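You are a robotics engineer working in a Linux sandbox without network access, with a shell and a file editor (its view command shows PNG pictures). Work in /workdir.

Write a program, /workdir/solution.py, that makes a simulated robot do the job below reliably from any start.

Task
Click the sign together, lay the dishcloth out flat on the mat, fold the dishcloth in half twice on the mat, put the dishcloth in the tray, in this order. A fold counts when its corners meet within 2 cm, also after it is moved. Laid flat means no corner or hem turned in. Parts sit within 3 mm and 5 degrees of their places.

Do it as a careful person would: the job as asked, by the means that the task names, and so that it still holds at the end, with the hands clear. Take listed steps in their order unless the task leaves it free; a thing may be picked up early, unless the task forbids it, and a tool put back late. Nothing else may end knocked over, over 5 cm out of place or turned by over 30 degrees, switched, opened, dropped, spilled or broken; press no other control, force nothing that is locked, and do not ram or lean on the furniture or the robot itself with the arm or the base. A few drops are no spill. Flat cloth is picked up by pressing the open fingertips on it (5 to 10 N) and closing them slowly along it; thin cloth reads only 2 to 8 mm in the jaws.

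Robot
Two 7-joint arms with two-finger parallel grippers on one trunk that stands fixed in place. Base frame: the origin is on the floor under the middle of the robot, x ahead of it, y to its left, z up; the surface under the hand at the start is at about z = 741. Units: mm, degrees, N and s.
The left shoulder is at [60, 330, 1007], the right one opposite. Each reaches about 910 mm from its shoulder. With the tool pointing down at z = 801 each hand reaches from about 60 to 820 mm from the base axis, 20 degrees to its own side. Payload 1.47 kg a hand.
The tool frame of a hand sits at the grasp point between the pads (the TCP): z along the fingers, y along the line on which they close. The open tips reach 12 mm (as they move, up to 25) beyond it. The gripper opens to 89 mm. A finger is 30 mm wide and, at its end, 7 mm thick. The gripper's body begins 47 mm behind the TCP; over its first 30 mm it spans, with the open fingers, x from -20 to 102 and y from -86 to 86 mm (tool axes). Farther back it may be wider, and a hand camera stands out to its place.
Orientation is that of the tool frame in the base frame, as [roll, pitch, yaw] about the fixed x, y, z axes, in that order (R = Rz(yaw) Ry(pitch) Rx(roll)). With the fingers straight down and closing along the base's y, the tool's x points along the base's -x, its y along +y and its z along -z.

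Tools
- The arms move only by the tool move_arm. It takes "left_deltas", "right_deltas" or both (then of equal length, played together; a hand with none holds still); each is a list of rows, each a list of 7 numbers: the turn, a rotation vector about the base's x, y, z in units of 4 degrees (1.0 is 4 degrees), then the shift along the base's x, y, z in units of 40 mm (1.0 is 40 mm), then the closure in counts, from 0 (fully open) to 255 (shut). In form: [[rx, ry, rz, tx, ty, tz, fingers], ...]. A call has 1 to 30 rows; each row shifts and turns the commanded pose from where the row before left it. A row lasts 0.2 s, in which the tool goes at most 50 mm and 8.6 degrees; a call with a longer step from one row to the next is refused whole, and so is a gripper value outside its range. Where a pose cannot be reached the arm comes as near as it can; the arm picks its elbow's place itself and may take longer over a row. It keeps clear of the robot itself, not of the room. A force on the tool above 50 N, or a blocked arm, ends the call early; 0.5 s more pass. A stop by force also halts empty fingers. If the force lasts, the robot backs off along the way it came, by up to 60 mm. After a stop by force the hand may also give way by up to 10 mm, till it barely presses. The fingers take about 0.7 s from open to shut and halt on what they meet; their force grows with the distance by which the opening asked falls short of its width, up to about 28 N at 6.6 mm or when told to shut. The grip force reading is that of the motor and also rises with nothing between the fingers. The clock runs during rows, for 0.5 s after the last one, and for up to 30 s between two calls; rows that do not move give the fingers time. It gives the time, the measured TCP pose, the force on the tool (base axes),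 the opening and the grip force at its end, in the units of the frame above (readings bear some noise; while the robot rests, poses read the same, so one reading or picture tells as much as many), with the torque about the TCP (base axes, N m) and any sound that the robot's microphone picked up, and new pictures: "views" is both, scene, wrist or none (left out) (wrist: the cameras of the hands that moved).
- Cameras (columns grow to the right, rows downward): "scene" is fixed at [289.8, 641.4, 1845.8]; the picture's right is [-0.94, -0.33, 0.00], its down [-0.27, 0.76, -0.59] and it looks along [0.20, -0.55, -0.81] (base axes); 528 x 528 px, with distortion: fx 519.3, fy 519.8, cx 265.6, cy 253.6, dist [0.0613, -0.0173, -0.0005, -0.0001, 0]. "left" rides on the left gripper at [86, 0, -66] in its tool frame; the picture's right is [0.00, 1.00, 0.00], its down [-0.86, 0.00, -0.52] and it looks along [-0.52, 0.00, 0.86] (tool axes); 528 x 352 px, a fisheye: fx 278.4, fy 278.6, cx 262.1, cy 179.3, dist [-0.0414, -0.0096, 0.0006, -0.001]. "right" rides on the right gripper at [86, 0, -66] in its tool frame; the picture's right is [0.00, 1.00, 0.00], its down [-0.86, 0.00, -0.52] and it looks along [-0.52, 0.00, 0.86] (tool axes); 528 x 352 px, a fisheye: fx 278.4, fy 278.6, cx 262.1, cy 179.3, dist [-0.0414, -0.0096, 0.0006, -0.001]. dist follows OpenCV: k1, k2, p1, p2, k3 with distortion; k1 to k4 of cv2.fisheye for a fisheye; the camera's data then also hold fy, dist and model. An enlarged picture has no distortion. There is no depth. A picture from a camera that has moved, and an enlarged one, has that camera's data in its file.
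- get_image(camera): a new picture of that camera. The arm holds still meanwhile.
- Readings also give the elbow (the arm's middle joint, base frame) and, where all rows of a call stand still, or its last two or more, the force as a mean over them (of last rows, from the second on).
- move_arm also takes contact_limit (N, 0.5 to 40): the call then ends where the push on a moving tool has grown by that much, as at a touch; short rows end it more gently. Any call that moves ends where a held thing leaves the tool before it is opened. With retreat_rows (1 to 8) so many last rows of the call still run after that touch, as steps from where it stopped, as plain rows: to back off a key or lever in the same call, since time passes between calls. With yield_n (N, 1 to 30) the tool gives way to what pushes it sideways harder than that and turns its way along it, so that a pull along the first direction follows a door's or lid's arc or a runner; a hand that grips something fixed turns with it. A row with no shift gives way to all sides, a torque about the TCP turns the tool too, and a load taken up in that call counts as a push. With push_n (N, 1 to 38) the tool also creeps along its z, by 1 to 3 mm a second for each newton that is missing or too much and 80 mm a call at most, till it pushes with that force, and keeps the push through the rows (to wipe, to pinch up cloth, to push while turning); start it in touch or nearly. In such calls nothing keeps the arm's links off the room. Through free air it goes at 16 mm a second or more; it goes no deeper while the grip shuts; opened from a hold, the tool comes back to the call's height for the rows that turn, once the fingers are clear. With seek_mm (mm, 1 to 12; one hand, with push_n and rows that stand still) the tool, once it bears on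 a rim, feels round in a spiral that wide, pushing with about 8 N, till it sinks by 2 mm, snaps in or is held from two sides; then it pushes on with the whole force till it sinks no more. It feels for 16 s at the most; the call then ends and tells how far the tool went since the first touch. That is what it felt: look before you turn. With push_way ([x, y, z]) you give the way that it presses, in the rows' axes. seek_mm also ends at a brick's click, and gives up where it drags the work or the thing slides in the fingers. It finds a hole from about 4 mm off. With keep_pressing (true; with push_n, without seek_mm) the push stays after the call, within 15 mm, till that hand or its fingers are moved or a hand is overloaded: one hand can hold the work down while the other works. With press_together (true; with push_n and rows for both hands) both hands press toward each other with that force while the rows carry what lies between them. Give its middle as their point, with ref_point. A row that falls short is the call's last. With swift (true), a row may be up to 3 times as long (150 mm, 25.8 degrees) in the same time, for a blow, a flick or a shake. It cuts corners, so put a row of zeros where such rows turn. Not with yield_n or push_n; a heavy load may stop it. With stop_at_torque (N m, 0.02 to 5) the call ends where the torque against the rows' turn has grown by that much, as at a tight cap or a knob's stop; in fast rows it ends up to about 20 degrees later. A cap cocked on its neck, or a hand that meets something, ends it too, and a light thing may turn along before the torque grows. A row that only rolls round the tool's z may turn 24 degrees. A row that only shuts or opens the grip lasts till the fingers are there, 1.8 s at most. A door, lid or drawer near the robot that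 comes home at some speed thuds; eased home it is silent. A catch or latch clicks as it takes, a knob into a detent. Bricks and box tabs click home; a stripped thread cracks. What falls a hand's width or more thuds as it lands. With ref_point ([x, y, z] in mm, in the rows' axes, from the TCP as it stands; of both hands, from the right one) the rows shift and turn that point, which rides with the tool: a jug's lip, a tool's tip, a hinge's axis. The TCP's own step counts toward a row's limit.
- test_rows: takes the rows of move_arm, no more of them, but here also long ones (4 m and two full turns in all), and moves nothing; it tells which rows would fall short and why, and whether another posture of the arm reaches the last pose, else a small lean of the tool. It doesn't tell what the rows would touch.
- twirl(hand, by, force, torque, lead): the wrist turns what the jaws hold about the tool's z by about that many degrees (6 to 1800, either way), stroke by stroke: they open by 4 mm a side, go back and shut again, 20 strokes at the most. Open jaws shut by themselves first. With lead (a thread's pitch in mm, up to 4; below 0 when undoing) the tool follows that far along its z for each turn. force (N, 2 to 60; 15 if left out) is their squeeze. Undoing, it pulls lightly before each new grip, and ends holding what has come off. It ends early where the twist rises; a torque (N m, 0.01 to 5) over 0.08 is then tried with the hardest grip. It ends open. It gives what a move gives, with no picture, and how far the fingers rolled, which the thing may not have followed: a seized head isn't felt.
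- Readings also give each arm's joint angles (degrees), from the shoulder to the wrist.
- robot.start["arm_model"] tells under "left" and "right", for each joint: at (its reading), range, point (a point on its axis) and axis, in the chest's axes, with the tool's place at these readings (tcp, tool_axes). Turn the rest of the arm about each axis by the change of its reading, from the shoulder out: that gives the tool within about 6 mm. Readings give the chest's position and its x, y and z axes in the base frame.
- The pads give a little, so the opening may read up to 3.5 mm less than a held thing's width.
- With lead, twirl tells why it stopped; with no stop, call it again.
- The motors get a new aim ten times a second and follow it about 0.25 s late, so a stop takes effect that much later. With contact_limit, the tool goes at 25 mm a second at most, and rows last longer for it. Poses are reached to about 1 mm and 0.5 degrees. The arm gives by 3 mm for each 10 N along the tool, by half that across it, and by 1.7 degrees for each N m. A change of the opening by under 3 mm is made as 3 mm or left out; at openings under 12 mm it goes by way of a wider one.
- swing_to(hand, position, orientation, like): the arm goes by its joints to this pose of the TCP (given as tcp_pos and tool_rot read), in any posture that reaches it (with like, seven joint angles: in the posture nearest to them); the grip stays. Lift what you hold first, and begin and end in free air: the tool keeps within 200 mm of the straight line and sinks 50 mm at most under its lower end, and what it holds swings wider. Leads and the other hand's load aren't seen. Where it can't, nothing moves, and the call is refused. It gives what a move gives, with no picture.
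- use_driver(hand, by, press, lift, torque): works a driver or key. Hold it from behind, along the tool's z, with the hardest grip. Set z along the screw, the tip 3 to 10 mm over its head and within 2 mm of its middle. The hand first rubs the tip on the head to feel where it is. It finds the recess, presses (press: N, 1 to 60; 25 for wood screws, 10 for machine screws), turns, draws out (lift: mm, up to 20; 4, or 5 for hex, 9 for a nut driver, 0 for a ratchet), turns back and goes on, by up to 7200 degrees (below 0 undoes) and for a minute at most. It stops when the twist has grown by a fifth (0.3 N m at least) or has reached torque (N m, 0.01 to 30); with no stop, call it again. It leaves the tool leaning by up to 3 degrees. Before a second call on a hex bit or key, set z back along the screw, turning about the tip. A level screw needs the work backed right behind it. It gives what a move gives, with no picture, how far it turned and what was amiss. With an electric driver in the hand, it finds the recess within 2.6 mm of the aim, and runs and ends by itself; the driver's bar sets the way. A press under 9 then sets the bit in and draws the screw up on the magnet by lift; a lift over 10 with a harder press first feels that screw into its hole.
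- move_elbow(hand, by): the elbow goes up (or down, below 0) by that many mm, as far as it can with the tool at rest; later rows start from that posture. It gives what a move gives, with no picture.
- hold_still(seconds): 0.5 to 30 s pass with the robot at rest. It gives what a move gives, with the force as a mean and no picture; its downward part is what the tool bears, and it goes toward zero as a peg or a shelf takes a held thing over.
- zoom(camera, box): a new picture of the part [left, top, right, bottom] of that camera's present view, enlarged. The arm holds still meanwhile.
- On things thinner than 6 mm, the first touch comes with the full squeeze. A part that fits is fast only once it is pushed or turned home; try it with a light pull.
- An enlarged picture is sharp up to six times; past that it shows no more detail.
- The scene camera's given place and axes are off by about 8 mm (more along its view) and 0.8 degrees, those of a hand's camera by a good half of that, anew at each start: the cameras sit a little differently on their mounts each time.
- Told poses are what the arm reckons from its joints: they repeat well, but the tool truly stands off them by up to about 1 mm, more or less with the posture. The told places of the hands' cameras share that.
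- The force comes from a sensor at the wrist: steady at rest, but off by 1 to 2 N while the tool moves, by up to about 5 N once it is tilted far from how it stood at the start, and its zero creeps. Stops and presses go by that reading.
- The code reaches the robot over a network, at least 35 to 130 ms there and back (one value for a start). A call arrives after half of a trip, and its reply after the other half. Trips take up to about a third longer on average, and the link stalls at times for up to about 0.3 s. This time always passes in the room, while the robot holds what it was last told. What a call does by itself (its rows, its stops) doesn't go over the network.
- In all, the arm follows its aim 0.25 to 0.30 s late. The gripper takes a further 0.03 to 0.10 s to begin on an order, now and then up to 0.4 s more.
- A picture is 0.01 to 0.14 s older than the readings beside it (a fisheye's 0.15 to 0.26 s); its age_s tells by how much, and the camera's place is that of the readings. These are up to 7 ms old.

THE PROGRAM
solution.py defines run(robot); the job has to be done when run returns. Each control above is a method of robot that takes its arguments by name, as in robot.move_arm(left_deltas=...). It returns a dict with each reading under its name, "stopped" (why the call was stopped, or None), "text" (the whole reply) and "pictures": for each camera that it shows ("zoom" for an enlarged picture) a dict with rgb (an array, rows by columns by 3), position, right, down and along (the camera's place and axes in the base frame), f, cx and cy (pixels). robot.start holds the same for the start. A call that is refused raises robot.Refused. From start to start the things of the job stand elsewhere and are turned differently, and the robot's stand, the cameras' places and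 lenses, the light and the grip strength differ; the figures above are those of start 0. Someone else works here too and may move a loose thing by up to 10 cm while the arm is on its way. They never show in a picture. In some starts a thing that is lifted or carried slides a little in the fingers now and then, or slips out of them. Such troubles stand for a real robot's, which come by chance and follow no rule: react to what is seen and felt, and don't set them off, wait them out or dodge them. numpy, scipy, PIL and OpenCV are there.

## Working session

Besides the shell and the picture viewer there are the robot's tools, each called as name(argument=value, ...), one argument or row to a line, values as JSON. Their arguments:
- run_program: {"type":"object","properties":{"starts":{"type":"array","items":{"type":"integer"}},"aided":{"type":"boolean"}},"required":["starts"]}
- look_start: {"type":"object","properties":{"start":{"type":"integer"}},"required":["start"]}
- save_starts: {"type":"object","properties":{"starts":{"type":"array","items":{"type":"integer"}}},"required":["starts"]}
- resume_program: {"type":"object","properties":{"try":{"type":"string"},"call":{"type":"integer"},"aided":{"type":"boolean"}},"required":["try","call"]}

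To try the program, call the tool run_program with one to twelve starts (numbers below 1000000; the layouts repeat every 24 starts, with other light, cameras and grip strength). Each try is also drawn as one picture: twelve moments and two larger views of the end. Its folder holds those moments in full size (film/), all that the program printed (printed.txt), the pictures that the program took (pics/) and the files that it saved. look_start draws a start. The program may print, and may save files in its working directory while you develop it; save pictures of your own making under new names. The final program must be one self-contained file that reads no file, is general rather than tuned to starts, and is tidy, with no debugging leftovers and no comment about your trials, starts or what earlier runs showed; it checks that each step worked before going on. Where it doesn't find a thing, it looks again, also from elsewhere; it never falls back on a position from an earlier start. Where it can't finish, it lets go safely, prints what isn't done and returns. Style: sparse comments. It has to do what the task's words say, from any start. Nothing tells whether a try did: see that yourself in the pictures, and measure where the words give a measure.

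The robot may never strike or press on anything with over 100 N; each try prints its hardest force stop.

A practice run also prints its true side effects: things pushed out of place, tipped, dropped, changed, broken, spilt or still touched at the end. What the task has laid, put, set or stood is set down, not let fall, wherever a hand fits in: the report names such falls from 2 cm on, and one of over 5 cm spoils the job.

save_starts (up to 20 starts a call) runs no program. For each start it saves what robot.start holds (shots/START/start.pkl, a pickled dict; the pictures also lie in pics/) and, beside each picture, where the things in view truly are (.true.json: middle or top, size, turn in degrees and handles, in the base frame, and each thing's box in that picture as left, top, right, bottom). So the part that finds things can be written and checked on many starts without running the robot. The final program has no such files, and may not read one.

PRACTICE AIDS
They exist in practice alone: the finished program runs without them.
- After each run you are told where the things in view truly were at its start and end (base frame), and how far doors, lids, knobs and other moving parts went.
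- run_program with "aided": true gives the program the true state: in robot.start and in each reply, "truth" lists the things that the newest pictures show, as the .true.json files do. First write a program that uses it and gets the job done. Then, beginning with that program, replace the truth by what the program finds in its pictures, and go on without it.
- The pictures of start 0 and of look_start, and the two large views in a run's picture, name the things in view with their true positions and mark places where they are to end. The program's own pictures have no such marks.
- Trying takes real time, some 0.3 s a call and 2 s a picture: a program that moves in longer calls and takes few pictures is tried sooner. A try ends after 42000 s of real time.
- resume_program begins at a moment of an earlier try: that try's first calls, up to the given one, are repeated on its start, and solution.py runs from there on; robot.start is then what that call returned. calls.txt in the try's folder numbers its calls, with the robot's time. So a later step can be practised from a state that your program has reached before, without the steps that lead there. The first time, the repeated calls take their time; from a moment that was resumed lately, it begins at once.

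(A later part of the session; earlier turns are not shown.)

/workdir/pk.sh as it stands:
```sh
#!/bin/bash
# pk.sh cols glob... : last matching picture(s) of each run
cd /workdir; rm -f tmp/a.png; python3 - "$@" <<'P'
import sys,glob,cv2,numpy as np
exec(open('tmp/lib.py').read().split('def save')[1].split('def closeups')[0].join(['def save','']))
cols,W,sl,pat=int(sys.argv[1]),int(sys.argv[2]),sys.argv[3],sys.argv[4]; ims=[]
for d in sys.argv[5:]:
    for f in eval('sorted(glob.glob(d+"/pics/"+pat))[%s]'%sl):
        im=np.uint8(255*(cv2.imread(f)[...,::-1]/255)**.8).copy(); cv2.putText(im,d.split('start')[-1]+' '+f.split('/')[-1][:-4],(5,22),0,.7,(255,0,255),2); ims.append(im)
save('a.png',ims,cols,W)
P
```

```bash
cd /workdir; cat src/a_core.py
```

```text
"""Click the price sign together, then lay out, fold twice and put away the dishcloth."""
import collections
import contextlib
import functools
import itertools
import re

import cv2
import numpy as np
from scipy.optimize import least_squares
from scipy.spatial.transform import Rotation

X, Y, Z = np.eye(3)
TABLE = 740.0
MAT = 741.0


class Failed(Exception):
    """A step did not work."""


class Hopeless(Exception):
    """Trying again will not help."""


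# ---------------------------------------------------------------- geometry

def unit(v):
    v = np.asarray(v, float)
    return v / np.linalg.norm(v, axis=-1, keepdims=True)


def norm(v):
    return np.linalg.norm(v, axis=-1)


def sin(deg):
    return np.sin(np.radians(deg))


def cos(deg):
    return np.cos(np.radians(deg))


def wrap(deg, period=360):
    return (deg + period / 2) % period - period / 2


def heading(deg):
    return np.array([cos(deg), sin(deg), 0.0])


def bearing(v):
    return np.degrees(np.arctan2(v[1], v[0]))


def at(p, z):
    return np.array([p[0], p[1], z], float)


def turn(axis, deg):
    return Rotation.from_rotvec(unit(axis) * np.radians(deg)).as_matrix()


def turn_between(R0, R1):
    return Rotation.from_matrix(R1 @ R0.T).as_rotvec(degrees=True)


def tool(azimuth, tilt=0.0, roll=0.0):
    """Fingers down, camera side toward the azimuth; a positive tilt points them to that side."""
    return turn(Z, azimuth) @ turn(Y, -tilt) @ turn(X, roll) @ np.diag([1.0, -1.0, -1.0])


def tip(width):
    """How far the fingertips reach beyond the TCP at this opening."""
    return 12 + 13 * np.sqrt(max(0.0, 1 - (width / 89) ** 2))


def ramp(n):
    return np.arange(1, n + 1) / n


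def polyline(points, step):
    points = np.array(points, float)
    s = np.r_[0, np.cumsum(norm(np.diff(points, axis=0)))]
    marks = ramp(int(np.ceil(s[-1] / step))) * s[-1]
    return np.stack([np.interp(marks, s, column) for column in points.T], 1)


class Box:
    def __init__(self, centre, R, size):
        self.centre, self.R, self.half = np.array(centre, float), R, np.array(size, float) / 2

    def lattice(self):
        return block(*np.outer(self.half, np.linspace(-1, 1, 7))) @ self.R.T + self.centre

    def distance(self, points):
        d = np.abs((points - self.centre) @ self.R) - self.half
        return norm(np.maximum(d, 0)) + np.minimum(d.max(-1), 0)

    def hides(self, origin, points, margin):
        start, ways = (origin - self.centre) @ self.R, (points - origin) @ self.R + 1e-9
        a, b = (-self.half - margin - start) / ways, (self.half + margin - start) / ways
        enter, leave = np.minimum(a, b).max(-1), np.maximum(a, b).min(-1)
        return (enter < leave) & (enter < 1) & (enter > 0)


def boxed(pieces, p, R):
    return [Box(p + R @ (piece.min(0) + piece.max(0)) / 2, R, np.ptp(piece, axis=0)) for piece in pieces]


def balls_in(low, high, radius):
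    """Spheres (x, y, z, r) that line the inside of a box."""
    low, high = np.array(low) + radius, np.array(high) - radius
    axes = [np.linspace(a, b, 1 + int(np.ceil(abs(b - a) / (1.6 * radius) - 1e-6))) for a, b in zip(low, high)]
    return np.array([(*p, radius) for p in itertools.product(*axes)])


@functools.lru_cache(None)
def hand_shape(width):
    w, t = width / 2, tip(width)
    linkage = [(x, w + y, t - z, 10) for x in (-4, 4) for y, z in ((10, 46), (22, 55), (34, 64), (42 - w / 5, 68 + w / 4))]
    finger = np.vstack([balls_in((-15, w, t - 14), (15, w + 7, t), 3.5),
                        balls_in((-15, w, t - 44), (15, w + 14, t - 13), 7), linkage])
    body = np.vstack([balls_in((-24, -51, -75), (24, 51, -46), 12),
                      balls_in((-36, -52, -175), (36, 52, -70), 26),
                      balls_in((-54, -18, -122), (-30, 18, -80), 12),
                      balls_in((76, -20, -102), (110, 20, -60), 14),
                      [(45, 0, -115, 12), (65, 0, -103, 12), (0, 0, -200, 44), (0, 0, -245, 48)]])
    return np.vstack([finger, finger * [1, -1, 1, 1], body])


# ---------------------------------------------------------------- kinematics

class Chain:
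    """Batched kinematics of one arm, from the model that the robot tells."""

    def __init__(self, start, side):
        model = start["arm_model"][side]
        origin, axes = np.array(start["chest position"]), np.array(start["chest axes"])
        self.zero, self.limits = np.array(model["at"]), np.array(model["range"])
        self.points = np.array(model["point"]) @ axes + origin
        self.axes = unit(np.array(model["axis"]) @ axes)
        self.tcp = np.array(model["tcp"]) @ axes + origin
        self.frame = Rotation.from_matrix((np.array(model["tool_axes"]) @ axes).T).as_matrix()
        self.skew = np.array([np.cross(np.eye(3), a) for a in self.axes])
        self.shoulder, self.balked = self.points[0], np.empty((0, 7))

    def forward(self, q):
        d = np.radians(q - self.zero)[..., None, None]
        turns = np.eye(3) + np.sin(d) * self.skew + (1 - np.cos(d)) * (self.skew @ self.skew)
        R, t = np.tile(np.eye(3), (len(q), 1, 1)), np.zeros((len(q), 3))
        points, axes = np.empty((2, len(q), 7, 3))
        for i in range(7):
            points[:, i], axes[:, i] = R @ self.points[i] + t, R @ self.axes[i]
            R = R @ turns[:, i]
            t = points[:, i] - R @ self.points[i]
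        return R @ self.tcp + t, R @ self.frame, points, axes

    def linearise(self, q, p, R):
        p0, R0, points, axes = self.forward(q)
        error = np.c_[p - p0, 200 * Rotation.from_matrix(R @ R0.swapaxes(1, 2)).as_rotvec()]
        return error, np.concatenate([np.cross(axes, p0[:, None] - points), 200 * axes], 2)

    def solve(self, p, R, q, relax=30):
        """Joint angles and a strain figure (above 10: out of reach) for each pose, starting from q."""
        weight = np.array([0, 0, 60, 0, 20, 0, 3.0])
        for i in range(relax + 12):
            error, Jt = self.linearise(q, p, R)
            error *= np.minimum(1, 120 / (norm(error) + 1e-9))[:, None]
            pull = weight * (i < relax)
            step = np.linalg.solve(Jt @ Jt.swapaxes(1, 2) + np.diag(pull + 40),
                                   Jt @ error[..., None] - (pull * np.radians(q))[..., None])[..., 0]
            q = np.clip(q + np.clip(np.degrees(step), -20, 20), self.limits[:, 0] + 3, self.limits[:, 1] - 3)
        error, Jt = self.linearise(q, p, R)
        margin = np.minimum(q - self.limits[:, 0], self.limits[:, 1] - q)
        agility = np.linalg.svd(Jt, compute_uv=False)[:, -1]
        strain = ((q[:, 2] / 50) ** 2 + (q[:, 4] / 70) ** 2 + (q[:, 6] / 170) ** 2
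                  + (np.maximum(0, 25 - margin) ** 2).sum(1) / 80
                  + (np.maximum(0, 50 - q[:, 3]) / 9) ** 2 + (np.maximum(0, 50 - agility) / 18) ** 2
                  + 5 * (np.abs(q[:, None] - self.balked).max(2) < 10).sum(1))
        return q, strain + np.where(norm(error) > 1, 100 + norm(error), 0)

    def postures(self, p, R):
        """The most relaxed posture, elbow up, for each pose."""
        p, R = np.reshape(p, (-1, 3)), np.reshape(R, (-1, 3, 3))
        out = p - 240 * R[:, :, 2] - self.shoulder
        base = np.degrees(np.arctan2(out[:, 1], out[:, 0])) * self.axes[0, 2].round()
        seeds = np.array([(0, 10, 0, 105, q5, q6, q7) for q5, q6 in ((0, 60), (0, -40), (50, 40), (-50, 40))
                          for q7 in (-110, 0, 110)], float)
        q = np.tile(seeds, (len(p), 1))
        q[:, 0] = np.repeat(base, len(seeds))
        q, strain = self.solve(np.repeat(p, len(seeds), 0), np.repeat(R, len(seeds), 0), q)
        best = strain.reshape(len(p), -1).argmin(1) + np.arange(len(p)) * len(seeds)
        return q[best], strain[best]

    def links(self, q):
        """Spheres along the base, the upper arm and the cranked forearm."""
        points, axes = self.forward(q)[2:]
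        shoulder, elbow, wrist = points[:, 1], points[:, 3], points[:, 4]
        crank = wrist - axes[:, 4] * ((wrist - elbow) * axes[:, 4]).sum(1, keepdims=True) * 0.7
        balls = [np.c_[a + (b - a) * t, np.full(len(q), radius)] for a, b, radius, count
                 in ((shoulder - Z * 200, shoulder, 76.0, 2), (shoulder, elbow, 66.0, 4), (elbow, crank, 58.0, 2), (crank, wrist, 52.0, 4))
                 for t in ramp(count)]
        return np.stack(balls, 1)


# ---------------------------------------------------------------- motion

class Rig:
    """The robot with its latest readings and what is known to stand around it."""

    def __init__(self, robot):
        self.robot, self.reading, self.settled, self.rows_played = robot, robot.start, False, 0
        self.fixtures, self.parts = {"unseen": [Box((950, 0, TABLE + 130), np.eye(3), (460, 1400, 260))]}, []
        self.trunk = Box((-35, 0, 1100), np.eye(3), (140, 340, 720))
        self.mat, self.tray, self.low, self.high, self.doubted, self.dragged = None, None, None, None, [], []
        self.strayed, self.uncovered, self.clicks, self.fumbles = False, False, 0, 0
        self.left, self.right = self.hands = Hand(self, "left"), Hand(self, "right")

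    def call(self, control, **arguments):
        try:
            reply = getattr(self.robot, control)(**arguments)
        except self.robot.Refused as why:
            raise Failed(f"{control} was refused: {why}") from None
        if "left_tcp_pos" in reply:
            self.reading, self.settled = reply, control == "hold_still"
        self.clicks += "snap" in reply["text"]
        return reply

    disturbed = property(lambda self: self.strayed or self.uncovered or any(part.fumbled > 1 for part in self.parts))

    def all(self, kind):
        return [part for part in self.parts if type(part) is kind]

    def settle(self):
        """Pictures lag behind the readings, so they only count once the arms have come to rest."""
        if not self.settled:
            self.call("hold_still", seconds=0.8)

    def play(self, tracks, **options):
        """Runs (position, orientation, opening) rows for each hand; None keeps a value. Returns why it stopped."""
        for first in range(0, len(next(iter(tracks.values()))), 30):
            before = {hand: (hand.aim_p, hand.aim_R) for hand in tracks}
            rows = {hand.side + "_deltas": [hand.row(*pose) for pose in track[first:first + 30]]
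                    for hand, track in tracks.items()}
            try:
                stopped = self.call("move_arm", views="none", **rows, **options)["stopped"]
            except Failed:
                for hand, aim in before.items():
                    hand.aim_p, hand.aim_R = aim
                raise
            self.rows_played = first + next((int(n) for n in re.findall(r"in row (\d+)", stopped or "")), 30)
            for hand in tracks:
                if stopped or "push_n" in options:
                    hand.aim_p = hand.p
                if stopped and norm(turn_between(hand.R, hand.aim_R)) > 1.5:
                    hand.aim_R = hand.R
            if stopped:
                return stopped
        return None

    def clearance(self, balls, ignore=(), floor=True):
        """Least gap between each set of spheres and the room."""
        gap = balls[..., 2] - TABLE if floor else np.full(balls.shape[:-1], 999.0)
        loose = [part.boxes() for part in self.parts if part not in ignore and not part.holder]
        for box in itertools.chain([self.trunk], *self.fixtures.values(), *loose):
            gap = np.minimum(gap, box.distance(balls[..., :3]))
        return (gap - balls[..., 3]).min(-1)


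class Hand:
    def __init__(self, rig, side):
        self.rig, self.side = rig, side
        self.sign = 1 if side == "left" else -1
        self.chain = Chain(rig.robot.start, side)
        self.aim_p, self.aim_R = self.p, self.R
        self.opening = 0.0 if self.read("finger_force") > 10 else float(self.width)
        self.held, self.squeezed = None, 0.0
        self.eye = Eye(self)

    def read(self, name):
        return np.array(self.rig.reading[f"{self.side}_{name}"], float)

    p = property(lambda self: self.read("tcp_pos"))
    R = property(lambda self: Rotation.from_euler("xyz", self.read("tool_rot"), degrees=True).as_matrix())
    q = property(lambda self: self.read("joint angles"))
    width = property(lambda self: self.read("gripper_width"))
    force = property(lambda self: self.read("ft_force"))
    torque = property(lambda self: self.read("wrist_torque"))
    other = property(lambda self: self.rig.right if self.sign > 0 else self.rig.left)

    def outward(self, p):
        return bearing(p - self.chain.shoulder)

    def row(self, p, R, opening):
        p = self.aim_p if p is None else np.array(p, float)
        R = self.aim_R if R is None else R
        self.opening = self.opening if opening is None else float(opening)
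        row = [*turn_between(self.aim_R, R) / 4, *(p - self.aim_p) / 40, np.clip(255 * (1 - self.opening / 89), 0, 255)]
        self.aim_p, self.aim_R = p, R
        return [float(v) for v in row]

    def play(self, track, **options):
        return self.rig.play({self: track}, **options)

    def line(self, p=None, R=None, opening=None, step=25.0, rows=None):
        p = self.aim_p if p is None else np.array(p, float)
        spin = np.zeros(3) if R is None else turn_between(self.aim_R, R)
        rows = rows or int(max(1, np.ceil(norm(p - self.aim_p) / step), np.ceil(norm(spin) / 6)))
        return [(self.aim_p + (p - self.aim_p) * t,
                 Rotation.from_rotvec(spin * t, degrees=True).as_matrix() @ self.aim_R, opening) for t in ramp(rows)]

    def move(self, p=None, R=None, opening=None, step=25.0, rest=0):
        """A straight move through free air, which has to arrive; it sinks slowly, since a stop takes effect late."""
        p, R = self.aim_p if p is None else p, self.aim_R if R is None else R
        step = min(step, 8 / max(0.01, -unit(p - self.aim_p + 1e-9)[2]))
        for _ in range(2):
            stopped = self.play(self.line(p, R, opening, step) + [(None, None, None)] * rest)
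            if stopped:
                break
            if norm(self.p - p) < 3 and norm(turn_between(self.R, R)) < 2:
                return
            self.aim_p, self.aim_R = self.p, self.R
        raise Failed(f"the {self.side} hand did not arrive: {stopped or 'out of reach'}")

    def grip(self, opening):
        if opening != self.opening:
            self.play([(None, None, opening)] + [(None, None, None)] * (2 if opening == 0 else 0))

    def shape(self, p, R, opening):
        balls = np.vstack([hand_shape(round(float(opening))), *([self.held.balls()] if self.held else [])])
        centres = np.einsum("nij,kj->nki", np.reshape(R, (-1, 3, 3)), balls[:, :3]) + np.reshape(p, (-1, 1, 3))
        return np.concatenate([centres, np.broadcast_to(balls[:, 3:], (*centres.shape[:2], 1))], 2)

    def body(self, q, opening):
        p, R = self.chain.forward(q)[:2]
        return np.concatenate([self.shape(p, R, opening), self.chain.links(q)], 1)

    def room(self, q, opening, ignore=(), alone=False):
        """Least gap to the room and, unless that is going to make way, to the other arm in each posture."""
        mine = self.body(q, opening)
        if alone:
            return self.rig.clearance(mine, ignore)
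        theirs = self.other.body(self.other.q[None], self.other.width)[0]
        large, theirs = mine[:, mine[0, :, 3] > 10], theirs[theirs[:, 3] > 10]
        apart = norm(large[:, :, None, :3] - theirs[:, :3]) - large[:, :, None, 3] - theirs[:, 3]
        return np.minimum(self.rig.clearance(mine, ignore), apart.min((1, 2)) - 30)

    def routes(self, goal):
        """Ways to the goal in joint space: straight, with the arm raised, with the base turning apart, and by detours."""
        start, base = self.q, np.arange(7) == 0
        ups = [np.array([0, -lift, 0, fold, 0, 0, 0.0]) for lift, fold in ((12, 0), (20, 15), (32, 20), (45, 35))]
        detours = (start + goal) / 2 + np.random.default_rng(0).normal(size=(80, 7)) * np.linspace(12, 40, 80)[:, None]
        vias = [[start + up, goal + up] for up in ups] + [[via] for via in (np.where(base, start, goal), np.where(base, goal, start), *detours)]
        return [[start, goal]] + [[start, *np.clip(via, *(self.chain.limits + [6, -6]).T), goal] for via in vias]

    def route(self, goal):
        """The first way that keeps well clear, or else the clearest."""
        ends, best = self.room(np.array([self.q, goal]), self.width).min(), (-np.inf, None)
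        for i, via in enumerate(self.routes(goal)):
            gap = self.room(polyline(via, 4), self.width).min()
            if gap > best[0]:
                best = gap, via
            if best[0] > min(30 if i < 4 else 15, ends - 2):
                break
        if best[0] < min(6, ends - 2):
            dbg2('route', self.q.round(), goal.round(), self.other.q.round(), best[0], ends)  #dbg
            raise Failed(f"no clear way for the {self.side} arm")
        return best[1]

    def swing(self, q):
        """Goes to a posture along the joints' straight line, in parts that the robot takes as given."""
        start = self.q
        p = self.chain.forward(start + (q - start) * np.linspace(0, 1, 13)[:, None])[0]
        bulge = norm(p - np.linspace(p[0], p[-1], 13)).max()
        if bulge > 120 or p[:, 2].min() < min(p[0, 2], p[-1, 2]) - 30:
            self.swing((start + q) / 2)
            return self.swing(q)
        p, R = (v[0] for v in self.chain.forward(q[None])[:2])
        try:
            stopped = self.rig.call("swing_to", hand=self.side, position=p.tolist(), like=q.tolist(),
                                    orientation=Rotation.from_matrix(R).as_euler("xyz", degrees=True).tolist())["stopped"]
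        except Failed:
            if np.abs(q - start).max() < 25:
                raise
            self.swing((start + q) / 2)
            return self.swing(q)
        self.aim_p, self.aim_R = (self.p, self.R) if stopped else (p, R)
        if stopped:
            raise Failed(f"the {self.side} arm was stopped: {stopped}")

    def go(self, p, R, q=None):
        if q is None:
            (q,), (strain,) = self.chain.postures(p, R)
            if strain > 100:
                raise Failed(f"the {self.side} arm cannot reach {np.round(p)}")
        if np.abs(q - self.q).max() < 12 and self.room(polyline([self.q, q + 1e-3], 3), self.width).min() > 10:
            return self.move(p, R)
        try:
            for posture in self.route(q)[1:]:
                self.swing(posture)
        except Failed:
            self.chain.balked = np.vstack([self.chain.balked, q])
            raise

    def home_in(self, p, R):
        """Corrects for the play in the joints."""
        self.move(p, R, step=10, rest=2)
        if norm(self.p - p) > 0.4:
            self.move(self.aim_p + p - self.p, rest=2)

    def park(self):
        p = np.array([330, self.sign * 600, 1010.0])
        if norm(self.p - p) > 20:
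            self.go(p, tool(self.outward(p)))
```

```bash
cd /workdir; for s in 144 145 155 149 150 152; do ls runs/147_start$s/pics/*zoom.png | tail -2; done; ./pk.sh 4 1600 "-2:" "*_zoom.png" runs/147_start144 runs/147_start145 runs/147_start155 runs/147_start152
```

```text
runs/147_start144/pics/599_zoom.png
runs/147_start144/pics/620_zoom.png
runs/147_start145/pics/600_zoom.png
runs/147_start145/pics/624_zoom.png
runs/147_start155/pics/487_zoom.png
runs/147_start155/pics/511_zoom.png
runs/147_start149/pics/549_zoom.png
runs/147_start149/pics/573_zoom.png
runs/147_start150/pics/567_zoom.png
runs/147_start150/pics/591_zoom.png
runs/147_start152/pics/592_zoom.png
runs/147_start152/pics/616_zoom.png
```

View /workdir/tmp/a.png

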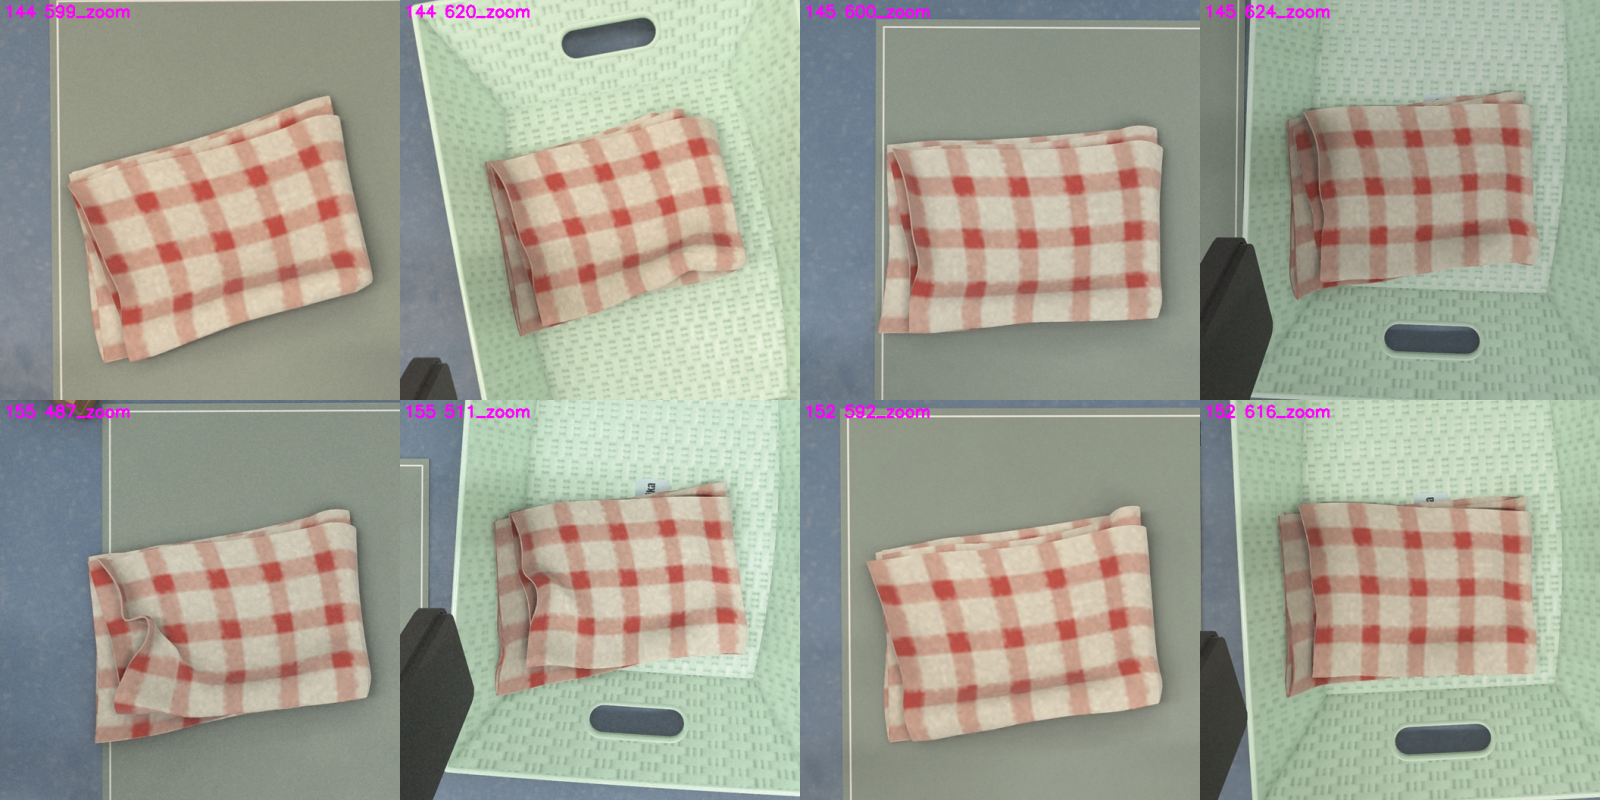

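```bash
cd /workdir; grep -E "^#[0-9]+ open \[\[.*\],\[.*\],\[.*\],\[.*\]\]$" runs/147_start148/log.txt runs/147_start152/log.txt runs/147_start144/log.txt | cut -d: -f2; grep -h "^#[0-9]* open m" runs/14[0-7]_*/log.txt runs/13[4-9]_*/log.txt | awk '{print $3,$4,$10,$12}' | sort | uniq -c | sort -k3,3 -k2,2 | awk '$4<13' | tr -s ' ' | tr '\n' ';' | cut -c1-2500; cat tmp/lib.py; cat tmp/ed.py; cat dev/cfgs.txt
```

```text
#426 open [[-189,620,0],[-215,352,-70],[109,225,1],[193,493,0]]
#447 open [[106,-197,1],[-173,-149,1],[-141,202,1],[64,193,1]]
#469 open [[-139,-176,1],[-98,221,1],[107,199,1],[141,-195,1]]
#491 open [[-135,-202,1],[-140,198,1],[101,202,1],[146,-188,1]]
#513 open [[-138,-196,1],[-120,204,1],[121,195,1],[141,-199,1]]
#535 open [[-138,-198,1],[-139,201,1],[103,203,1],[143,-189,1]]
#557 open [[-138,-195,1],[-120,204,1],[121,196,1],[143,-199,1]]
#400 open [[-207,261,-152],[-206,523,-49],[116,367,0],[18,113,1]]
#421 open [[89,-202,1],[-186,-147,0],[-92,238,1],[138,194,1]]
#440 open [[-148,-187,1],[-108,213,1],[97,196,1],[133,-198,1]]
#459 open [[-139,-200,1],[-143,200,1],[114,204,1],[139,-193,1]]
#478 open [[-142,-196,1],[-133,201,1],[141,201,1],[137,-199,1]]
#440 open [[-208,296,-155],[-210,558,-57],[115,412,0],[16,149,1]]
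#461 open [[82,-200,1],[-190,-131,0],[-134,204,1],[140,191,1]]
#483 open [[-123,-205,1],[-138,197,1],[138,202,1],[146,-194,1]]
 1 m0.61 a0.63 4 146; 1 m0.61 a0.63 4 147; 1 m0.62 a0.63 2 129; 2 m0.63 a0.65 4 125; 1 m0.64 a0.66 6 148; 1 m0.65 a0.67 5 146; 1 m0.66 a0.67 3 147; 1 m0.67 a0.68 4 117; 1 m0.67 a0.69 5 95; 1 m0.68 a0.69 4 114; 1 m0.68 a0.69 4 96; 1 m0.77 a0.79 5 56; 1 m0.80 a0.83 8 40; 3 m0.80 a0.83 9 40; 1 m0.82 a0.84 5 28; 1 m0.82 a0.84 5 45; 1 m0.82 a0.84 6 56; 1 m0.82 a0.84 7 27; 1 m0.82 a0.84 8 27; 1 m0.83 a0.84 5 56; 1 m0.82 a0.85 5 28; 1 m0.83 a0.85 5 56; 1 m0.83 a0.85 7 20; 1 m0.83 a0.85 7 21; 1 m0.83 a0.85 7 29; 1 m0.83 a0.85 8 20; 1 m0.83 a0.85 9 21; 2 m0.83 a0.85 8 21; 1 m0.84 a0.86 11 38; 1 m0.84 a0.86 11 39; 1 m0.84 a0.86 12 39; 1 m0.84 a0.86 6 22; 1 m0.84 a0.86 6 55; 1 m0.84 a0.86 7 40; 1 m0.84 a0.86 8 21; 1 m0.84 a0.87 8 15; 1 m0.85 a0.87 6 56; 1 m0.85 a0.87 6 57; 1 m0.85 a0.87 7 23; 1 m0.85 a0.87 8 56; 2 m0.85 a0.87 5 22; 2 m0.85 a0.87 6 22; 2 m0.85 a0.87 7 56; 1 m0.85 a0.88 5 31; 1 m0.85 a0.88 7 56; 1 m0.86 a0.89 7 54; 1 m0.87 a0.89 11 17; 1 m0.87 a0.89 8 13; 1 m0.87 a0.89 9 15; 1 m0.80 a0.90 7 77; 1 m0.87 a0.90 12 14; 1 m0.87 a0.90 3 53; 1 m0.88 a0.90 3 49; 1 m0.88 a0.90 6 49; 3 m0.88 a0.90 5 49; 4 m0.88 a0.90 7 8; 1 m0.84 a0.91 10 47; 1 m0.85 a0.91 11 47; 1 m0.87 a0.91 7 7; 2 m0.87 a0.91 3 51; 2 m0.87 a0.91 3 53; 1 m0.84 a0.92 12 17; 1 m0.85 a0.92 10 19; 1 m0.85 a0.92 11 20; 1 m0.85 a0.92 12 19; 1 m0.89 a0.93 4 7; 1 m0.89 a0.94 12 5; 1 m0.90 a0.94 10 2; 1 m0.91 a0.94 6 5; 1 m0.91 a0.94 7 9; 1 m0.92 a0.94 5 16; 1 m0.89 a0.95 12 4; 1 m0.89 a0.95 12 6; 1 m0.91 a0.95 3 3; 1 m0.91 a0.95 3 4; 1 m0.91 a0.95 5 3; 1 m0.91 a0.95 5 4; 1 m0.91 a0.95 8 5; 1 m0.92 a0.95 3 3; 1 m0.92 a0.95 3 4; 1 m0.93 a0.95 5 11; 1 m0.91 a0.96 4 6; 1 m0.91 a0.96 4 7; 1 m0.91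 a0.96 8 5; 1 m0.92 a0.96 2 5; 1 m0.92 a0.96 2 6; 1 m0.92 a0.96 3 5; 2 m0.92 a0.96 3 4; 2 m0.92 a0.96 3 6; 2 m0.92 a0.96 4 7; 3 m0.92 a0.96 4 3; 1 m0.93 a0.96 1 5; 1 m0.93 a0.96 11 6; 1 m0.93 a0.96 2 3; 1 m0.93 a0.96 3 4; 1 m0.93 a0.96 4 3; 1 m0.93 a0.96 4 4; 1 m0.93 a0.96 4 5; 2 m0.93 a0.96 4 7; 1 m0.92 a0.97 10 18; 1 m0.93 a0.97 2 2; 1 m0.93 a0.97 3 5; 1 m0.93 a0.97 4 3; 1 m0.93 a0.97 4 5; 2 m0.93 a0.97 2 3; 2 m0.93 a0.97 4 4; 3 m0.93 a0.97 3 4; 1 m0.94 a0.97 2 3; 1 m0.94 a0.97 3 2; 1 m0.94 a0.97 3 3; 1 m0.94 a0.97 3 4; 1 m0.94 a0.97 3 5; 1 m0.94 a0.97 4 2; 1 m0.94 a0.97 4 3; 1 m0.94 a0.97 4 4; 1 m0.94 a0.97 6 4; 2 m0.94 a0.97 4 5; 3 m0.94 a0.97 2 2; 1 m0.95 a0.97 5 4; 1 m0.93 a0.98 10 21; 1 m0.93 a0.98 11 22; 1 m0.93 a0.98 8 19; 1 m0.94 a0.98 2 3; 1 m0.94 a0.98 2 4; 1 m0.94 a0.98 2 5; 1 m0.94 a0.98 4 3; 1 m0.94 
import glob,pickle
exec(''.join(open(f).read() for f in sorted(glob.glob('/workdir/src/[a-z]_*.py')))+open('/workdir/src/dbg.py').read())
class Fake:
    def __init__(s,n): s.start=pickle.load(open(f'/workdir/shots/{n}/start.pkl','rb'))
def survey(n):
    d=glob.glob(f'/workdir/runs/04[45]_start{n+24}/out.pkl')[0]; o=pickle.load(open(d,'rb'))
    T={}
    for t in o.pop('truth'): T.setdefault(t['name'],[]).append(t)
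    return {k:View(*v) for k,v in o.items()},T
def save(name,ims,cols,W=1600):
    ims=[np.clip(i,0,255).astype(np.uint8) for i in ims]; ims=[cv2.cvtColor(i,cv2.COLOR_GRAY2RGB) if i.ndim==2 else i for i in ims]
    h=max(i.shape[0] for i in ims); w=max(i.shape[1] for i in ims); out=np.zeros((h*((len(ims)+cols-1)//cols),w*cols,3),np.uint8)
    for k,i in enumerate(ims): out[h*(k//cols):,w*(k%cols):][:i.shape[0],:i.shape[1]]=i
    if out.shape[1]>W: out=cv2.resize(out,(W,out.shape[0]*W//out.shape[1]),interpolation=cv2.INTER_AREA)
    cv2.imwrite('/workdir/tmp/'+name,out[...,::-1])
def closeups(n):
    o=pickle.load(open(f'/workdir/runs/046_start{n}/out.pkl','rb')); return {k:View(*v) for k,v in o.items()}
def overlay(v,pieces,hidden=None,g=.6,sp=1.5):
    im=(255*(v.rgb/255)**g).astype(np.uint8).copy()
    pts,nr=outline(v,pieces,hidden or [],sp)
    for u in v.project(pts): cv2.circle(im,tuple((u*8).round().astype(int).tolist()),9,(255,255,0),-1,shift=3)
    return im
def dark(v): return -np.log(cv2.GaussianBlur(v.rgb[...,2],(0,0),.8)+12)
import json
def picview(f,mount,width=89):
    j=json.load(open(f[:-3]+'json')); pic={k:(np.array(v) if not isinstance(v,str) else v) for k,v in j.items()}; pic['rgb']=cv2.imread(f)[...,::-1]
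    A=np.array([j[k] for k in ('right','down','along')]); R=A.T@np.array([[0,1,0],[-cos(31.1),0,-sin(31.1)],[-sin(31.1),0,cos(31.1)]])
    return View(pic,pic['position']-R@[86,0,-66],R,width,np.array(mount))
def unpack(t):
    pic=dict(t[0]); pic['rgb']=cv2.imdecode(pic['rgb'],1); return View(pic,*t[1:])
KINDS={'foot':Foot,'post':Post,'frame':Frame,'card':Card,'clip':Clip}
def dataset(pat='runs/06[01]_start*/data.pkl'):
    for f in sorted(glob.glob(pat)):
        o=pickle.load(open(f,'rb')); rig=Rig(Fake(0)); st=o['state']; rig.mat,rig.low,rig.high=st['mat'],st['low'],st['high']
        rig.fixtures={k:[Box(*b) for b in v] for k,v in st['fixtures'].items()}
        rig.parts=[KINDS[n](*pose) for n,pose in st['parts'] if n!='post']+[true_part(t) for t in o['truth'].get('sign post',[])]
        yield int(f.split('start')[1].split('/')[0]),rig,o
def sub(f,a,b,n=1):
    f='/workdir/src/'+f; s=open(f).read(); assert s.count(a)>=1,(f,a); open(f,'w').write(s.replace(a,b,n))
* sh=4
```

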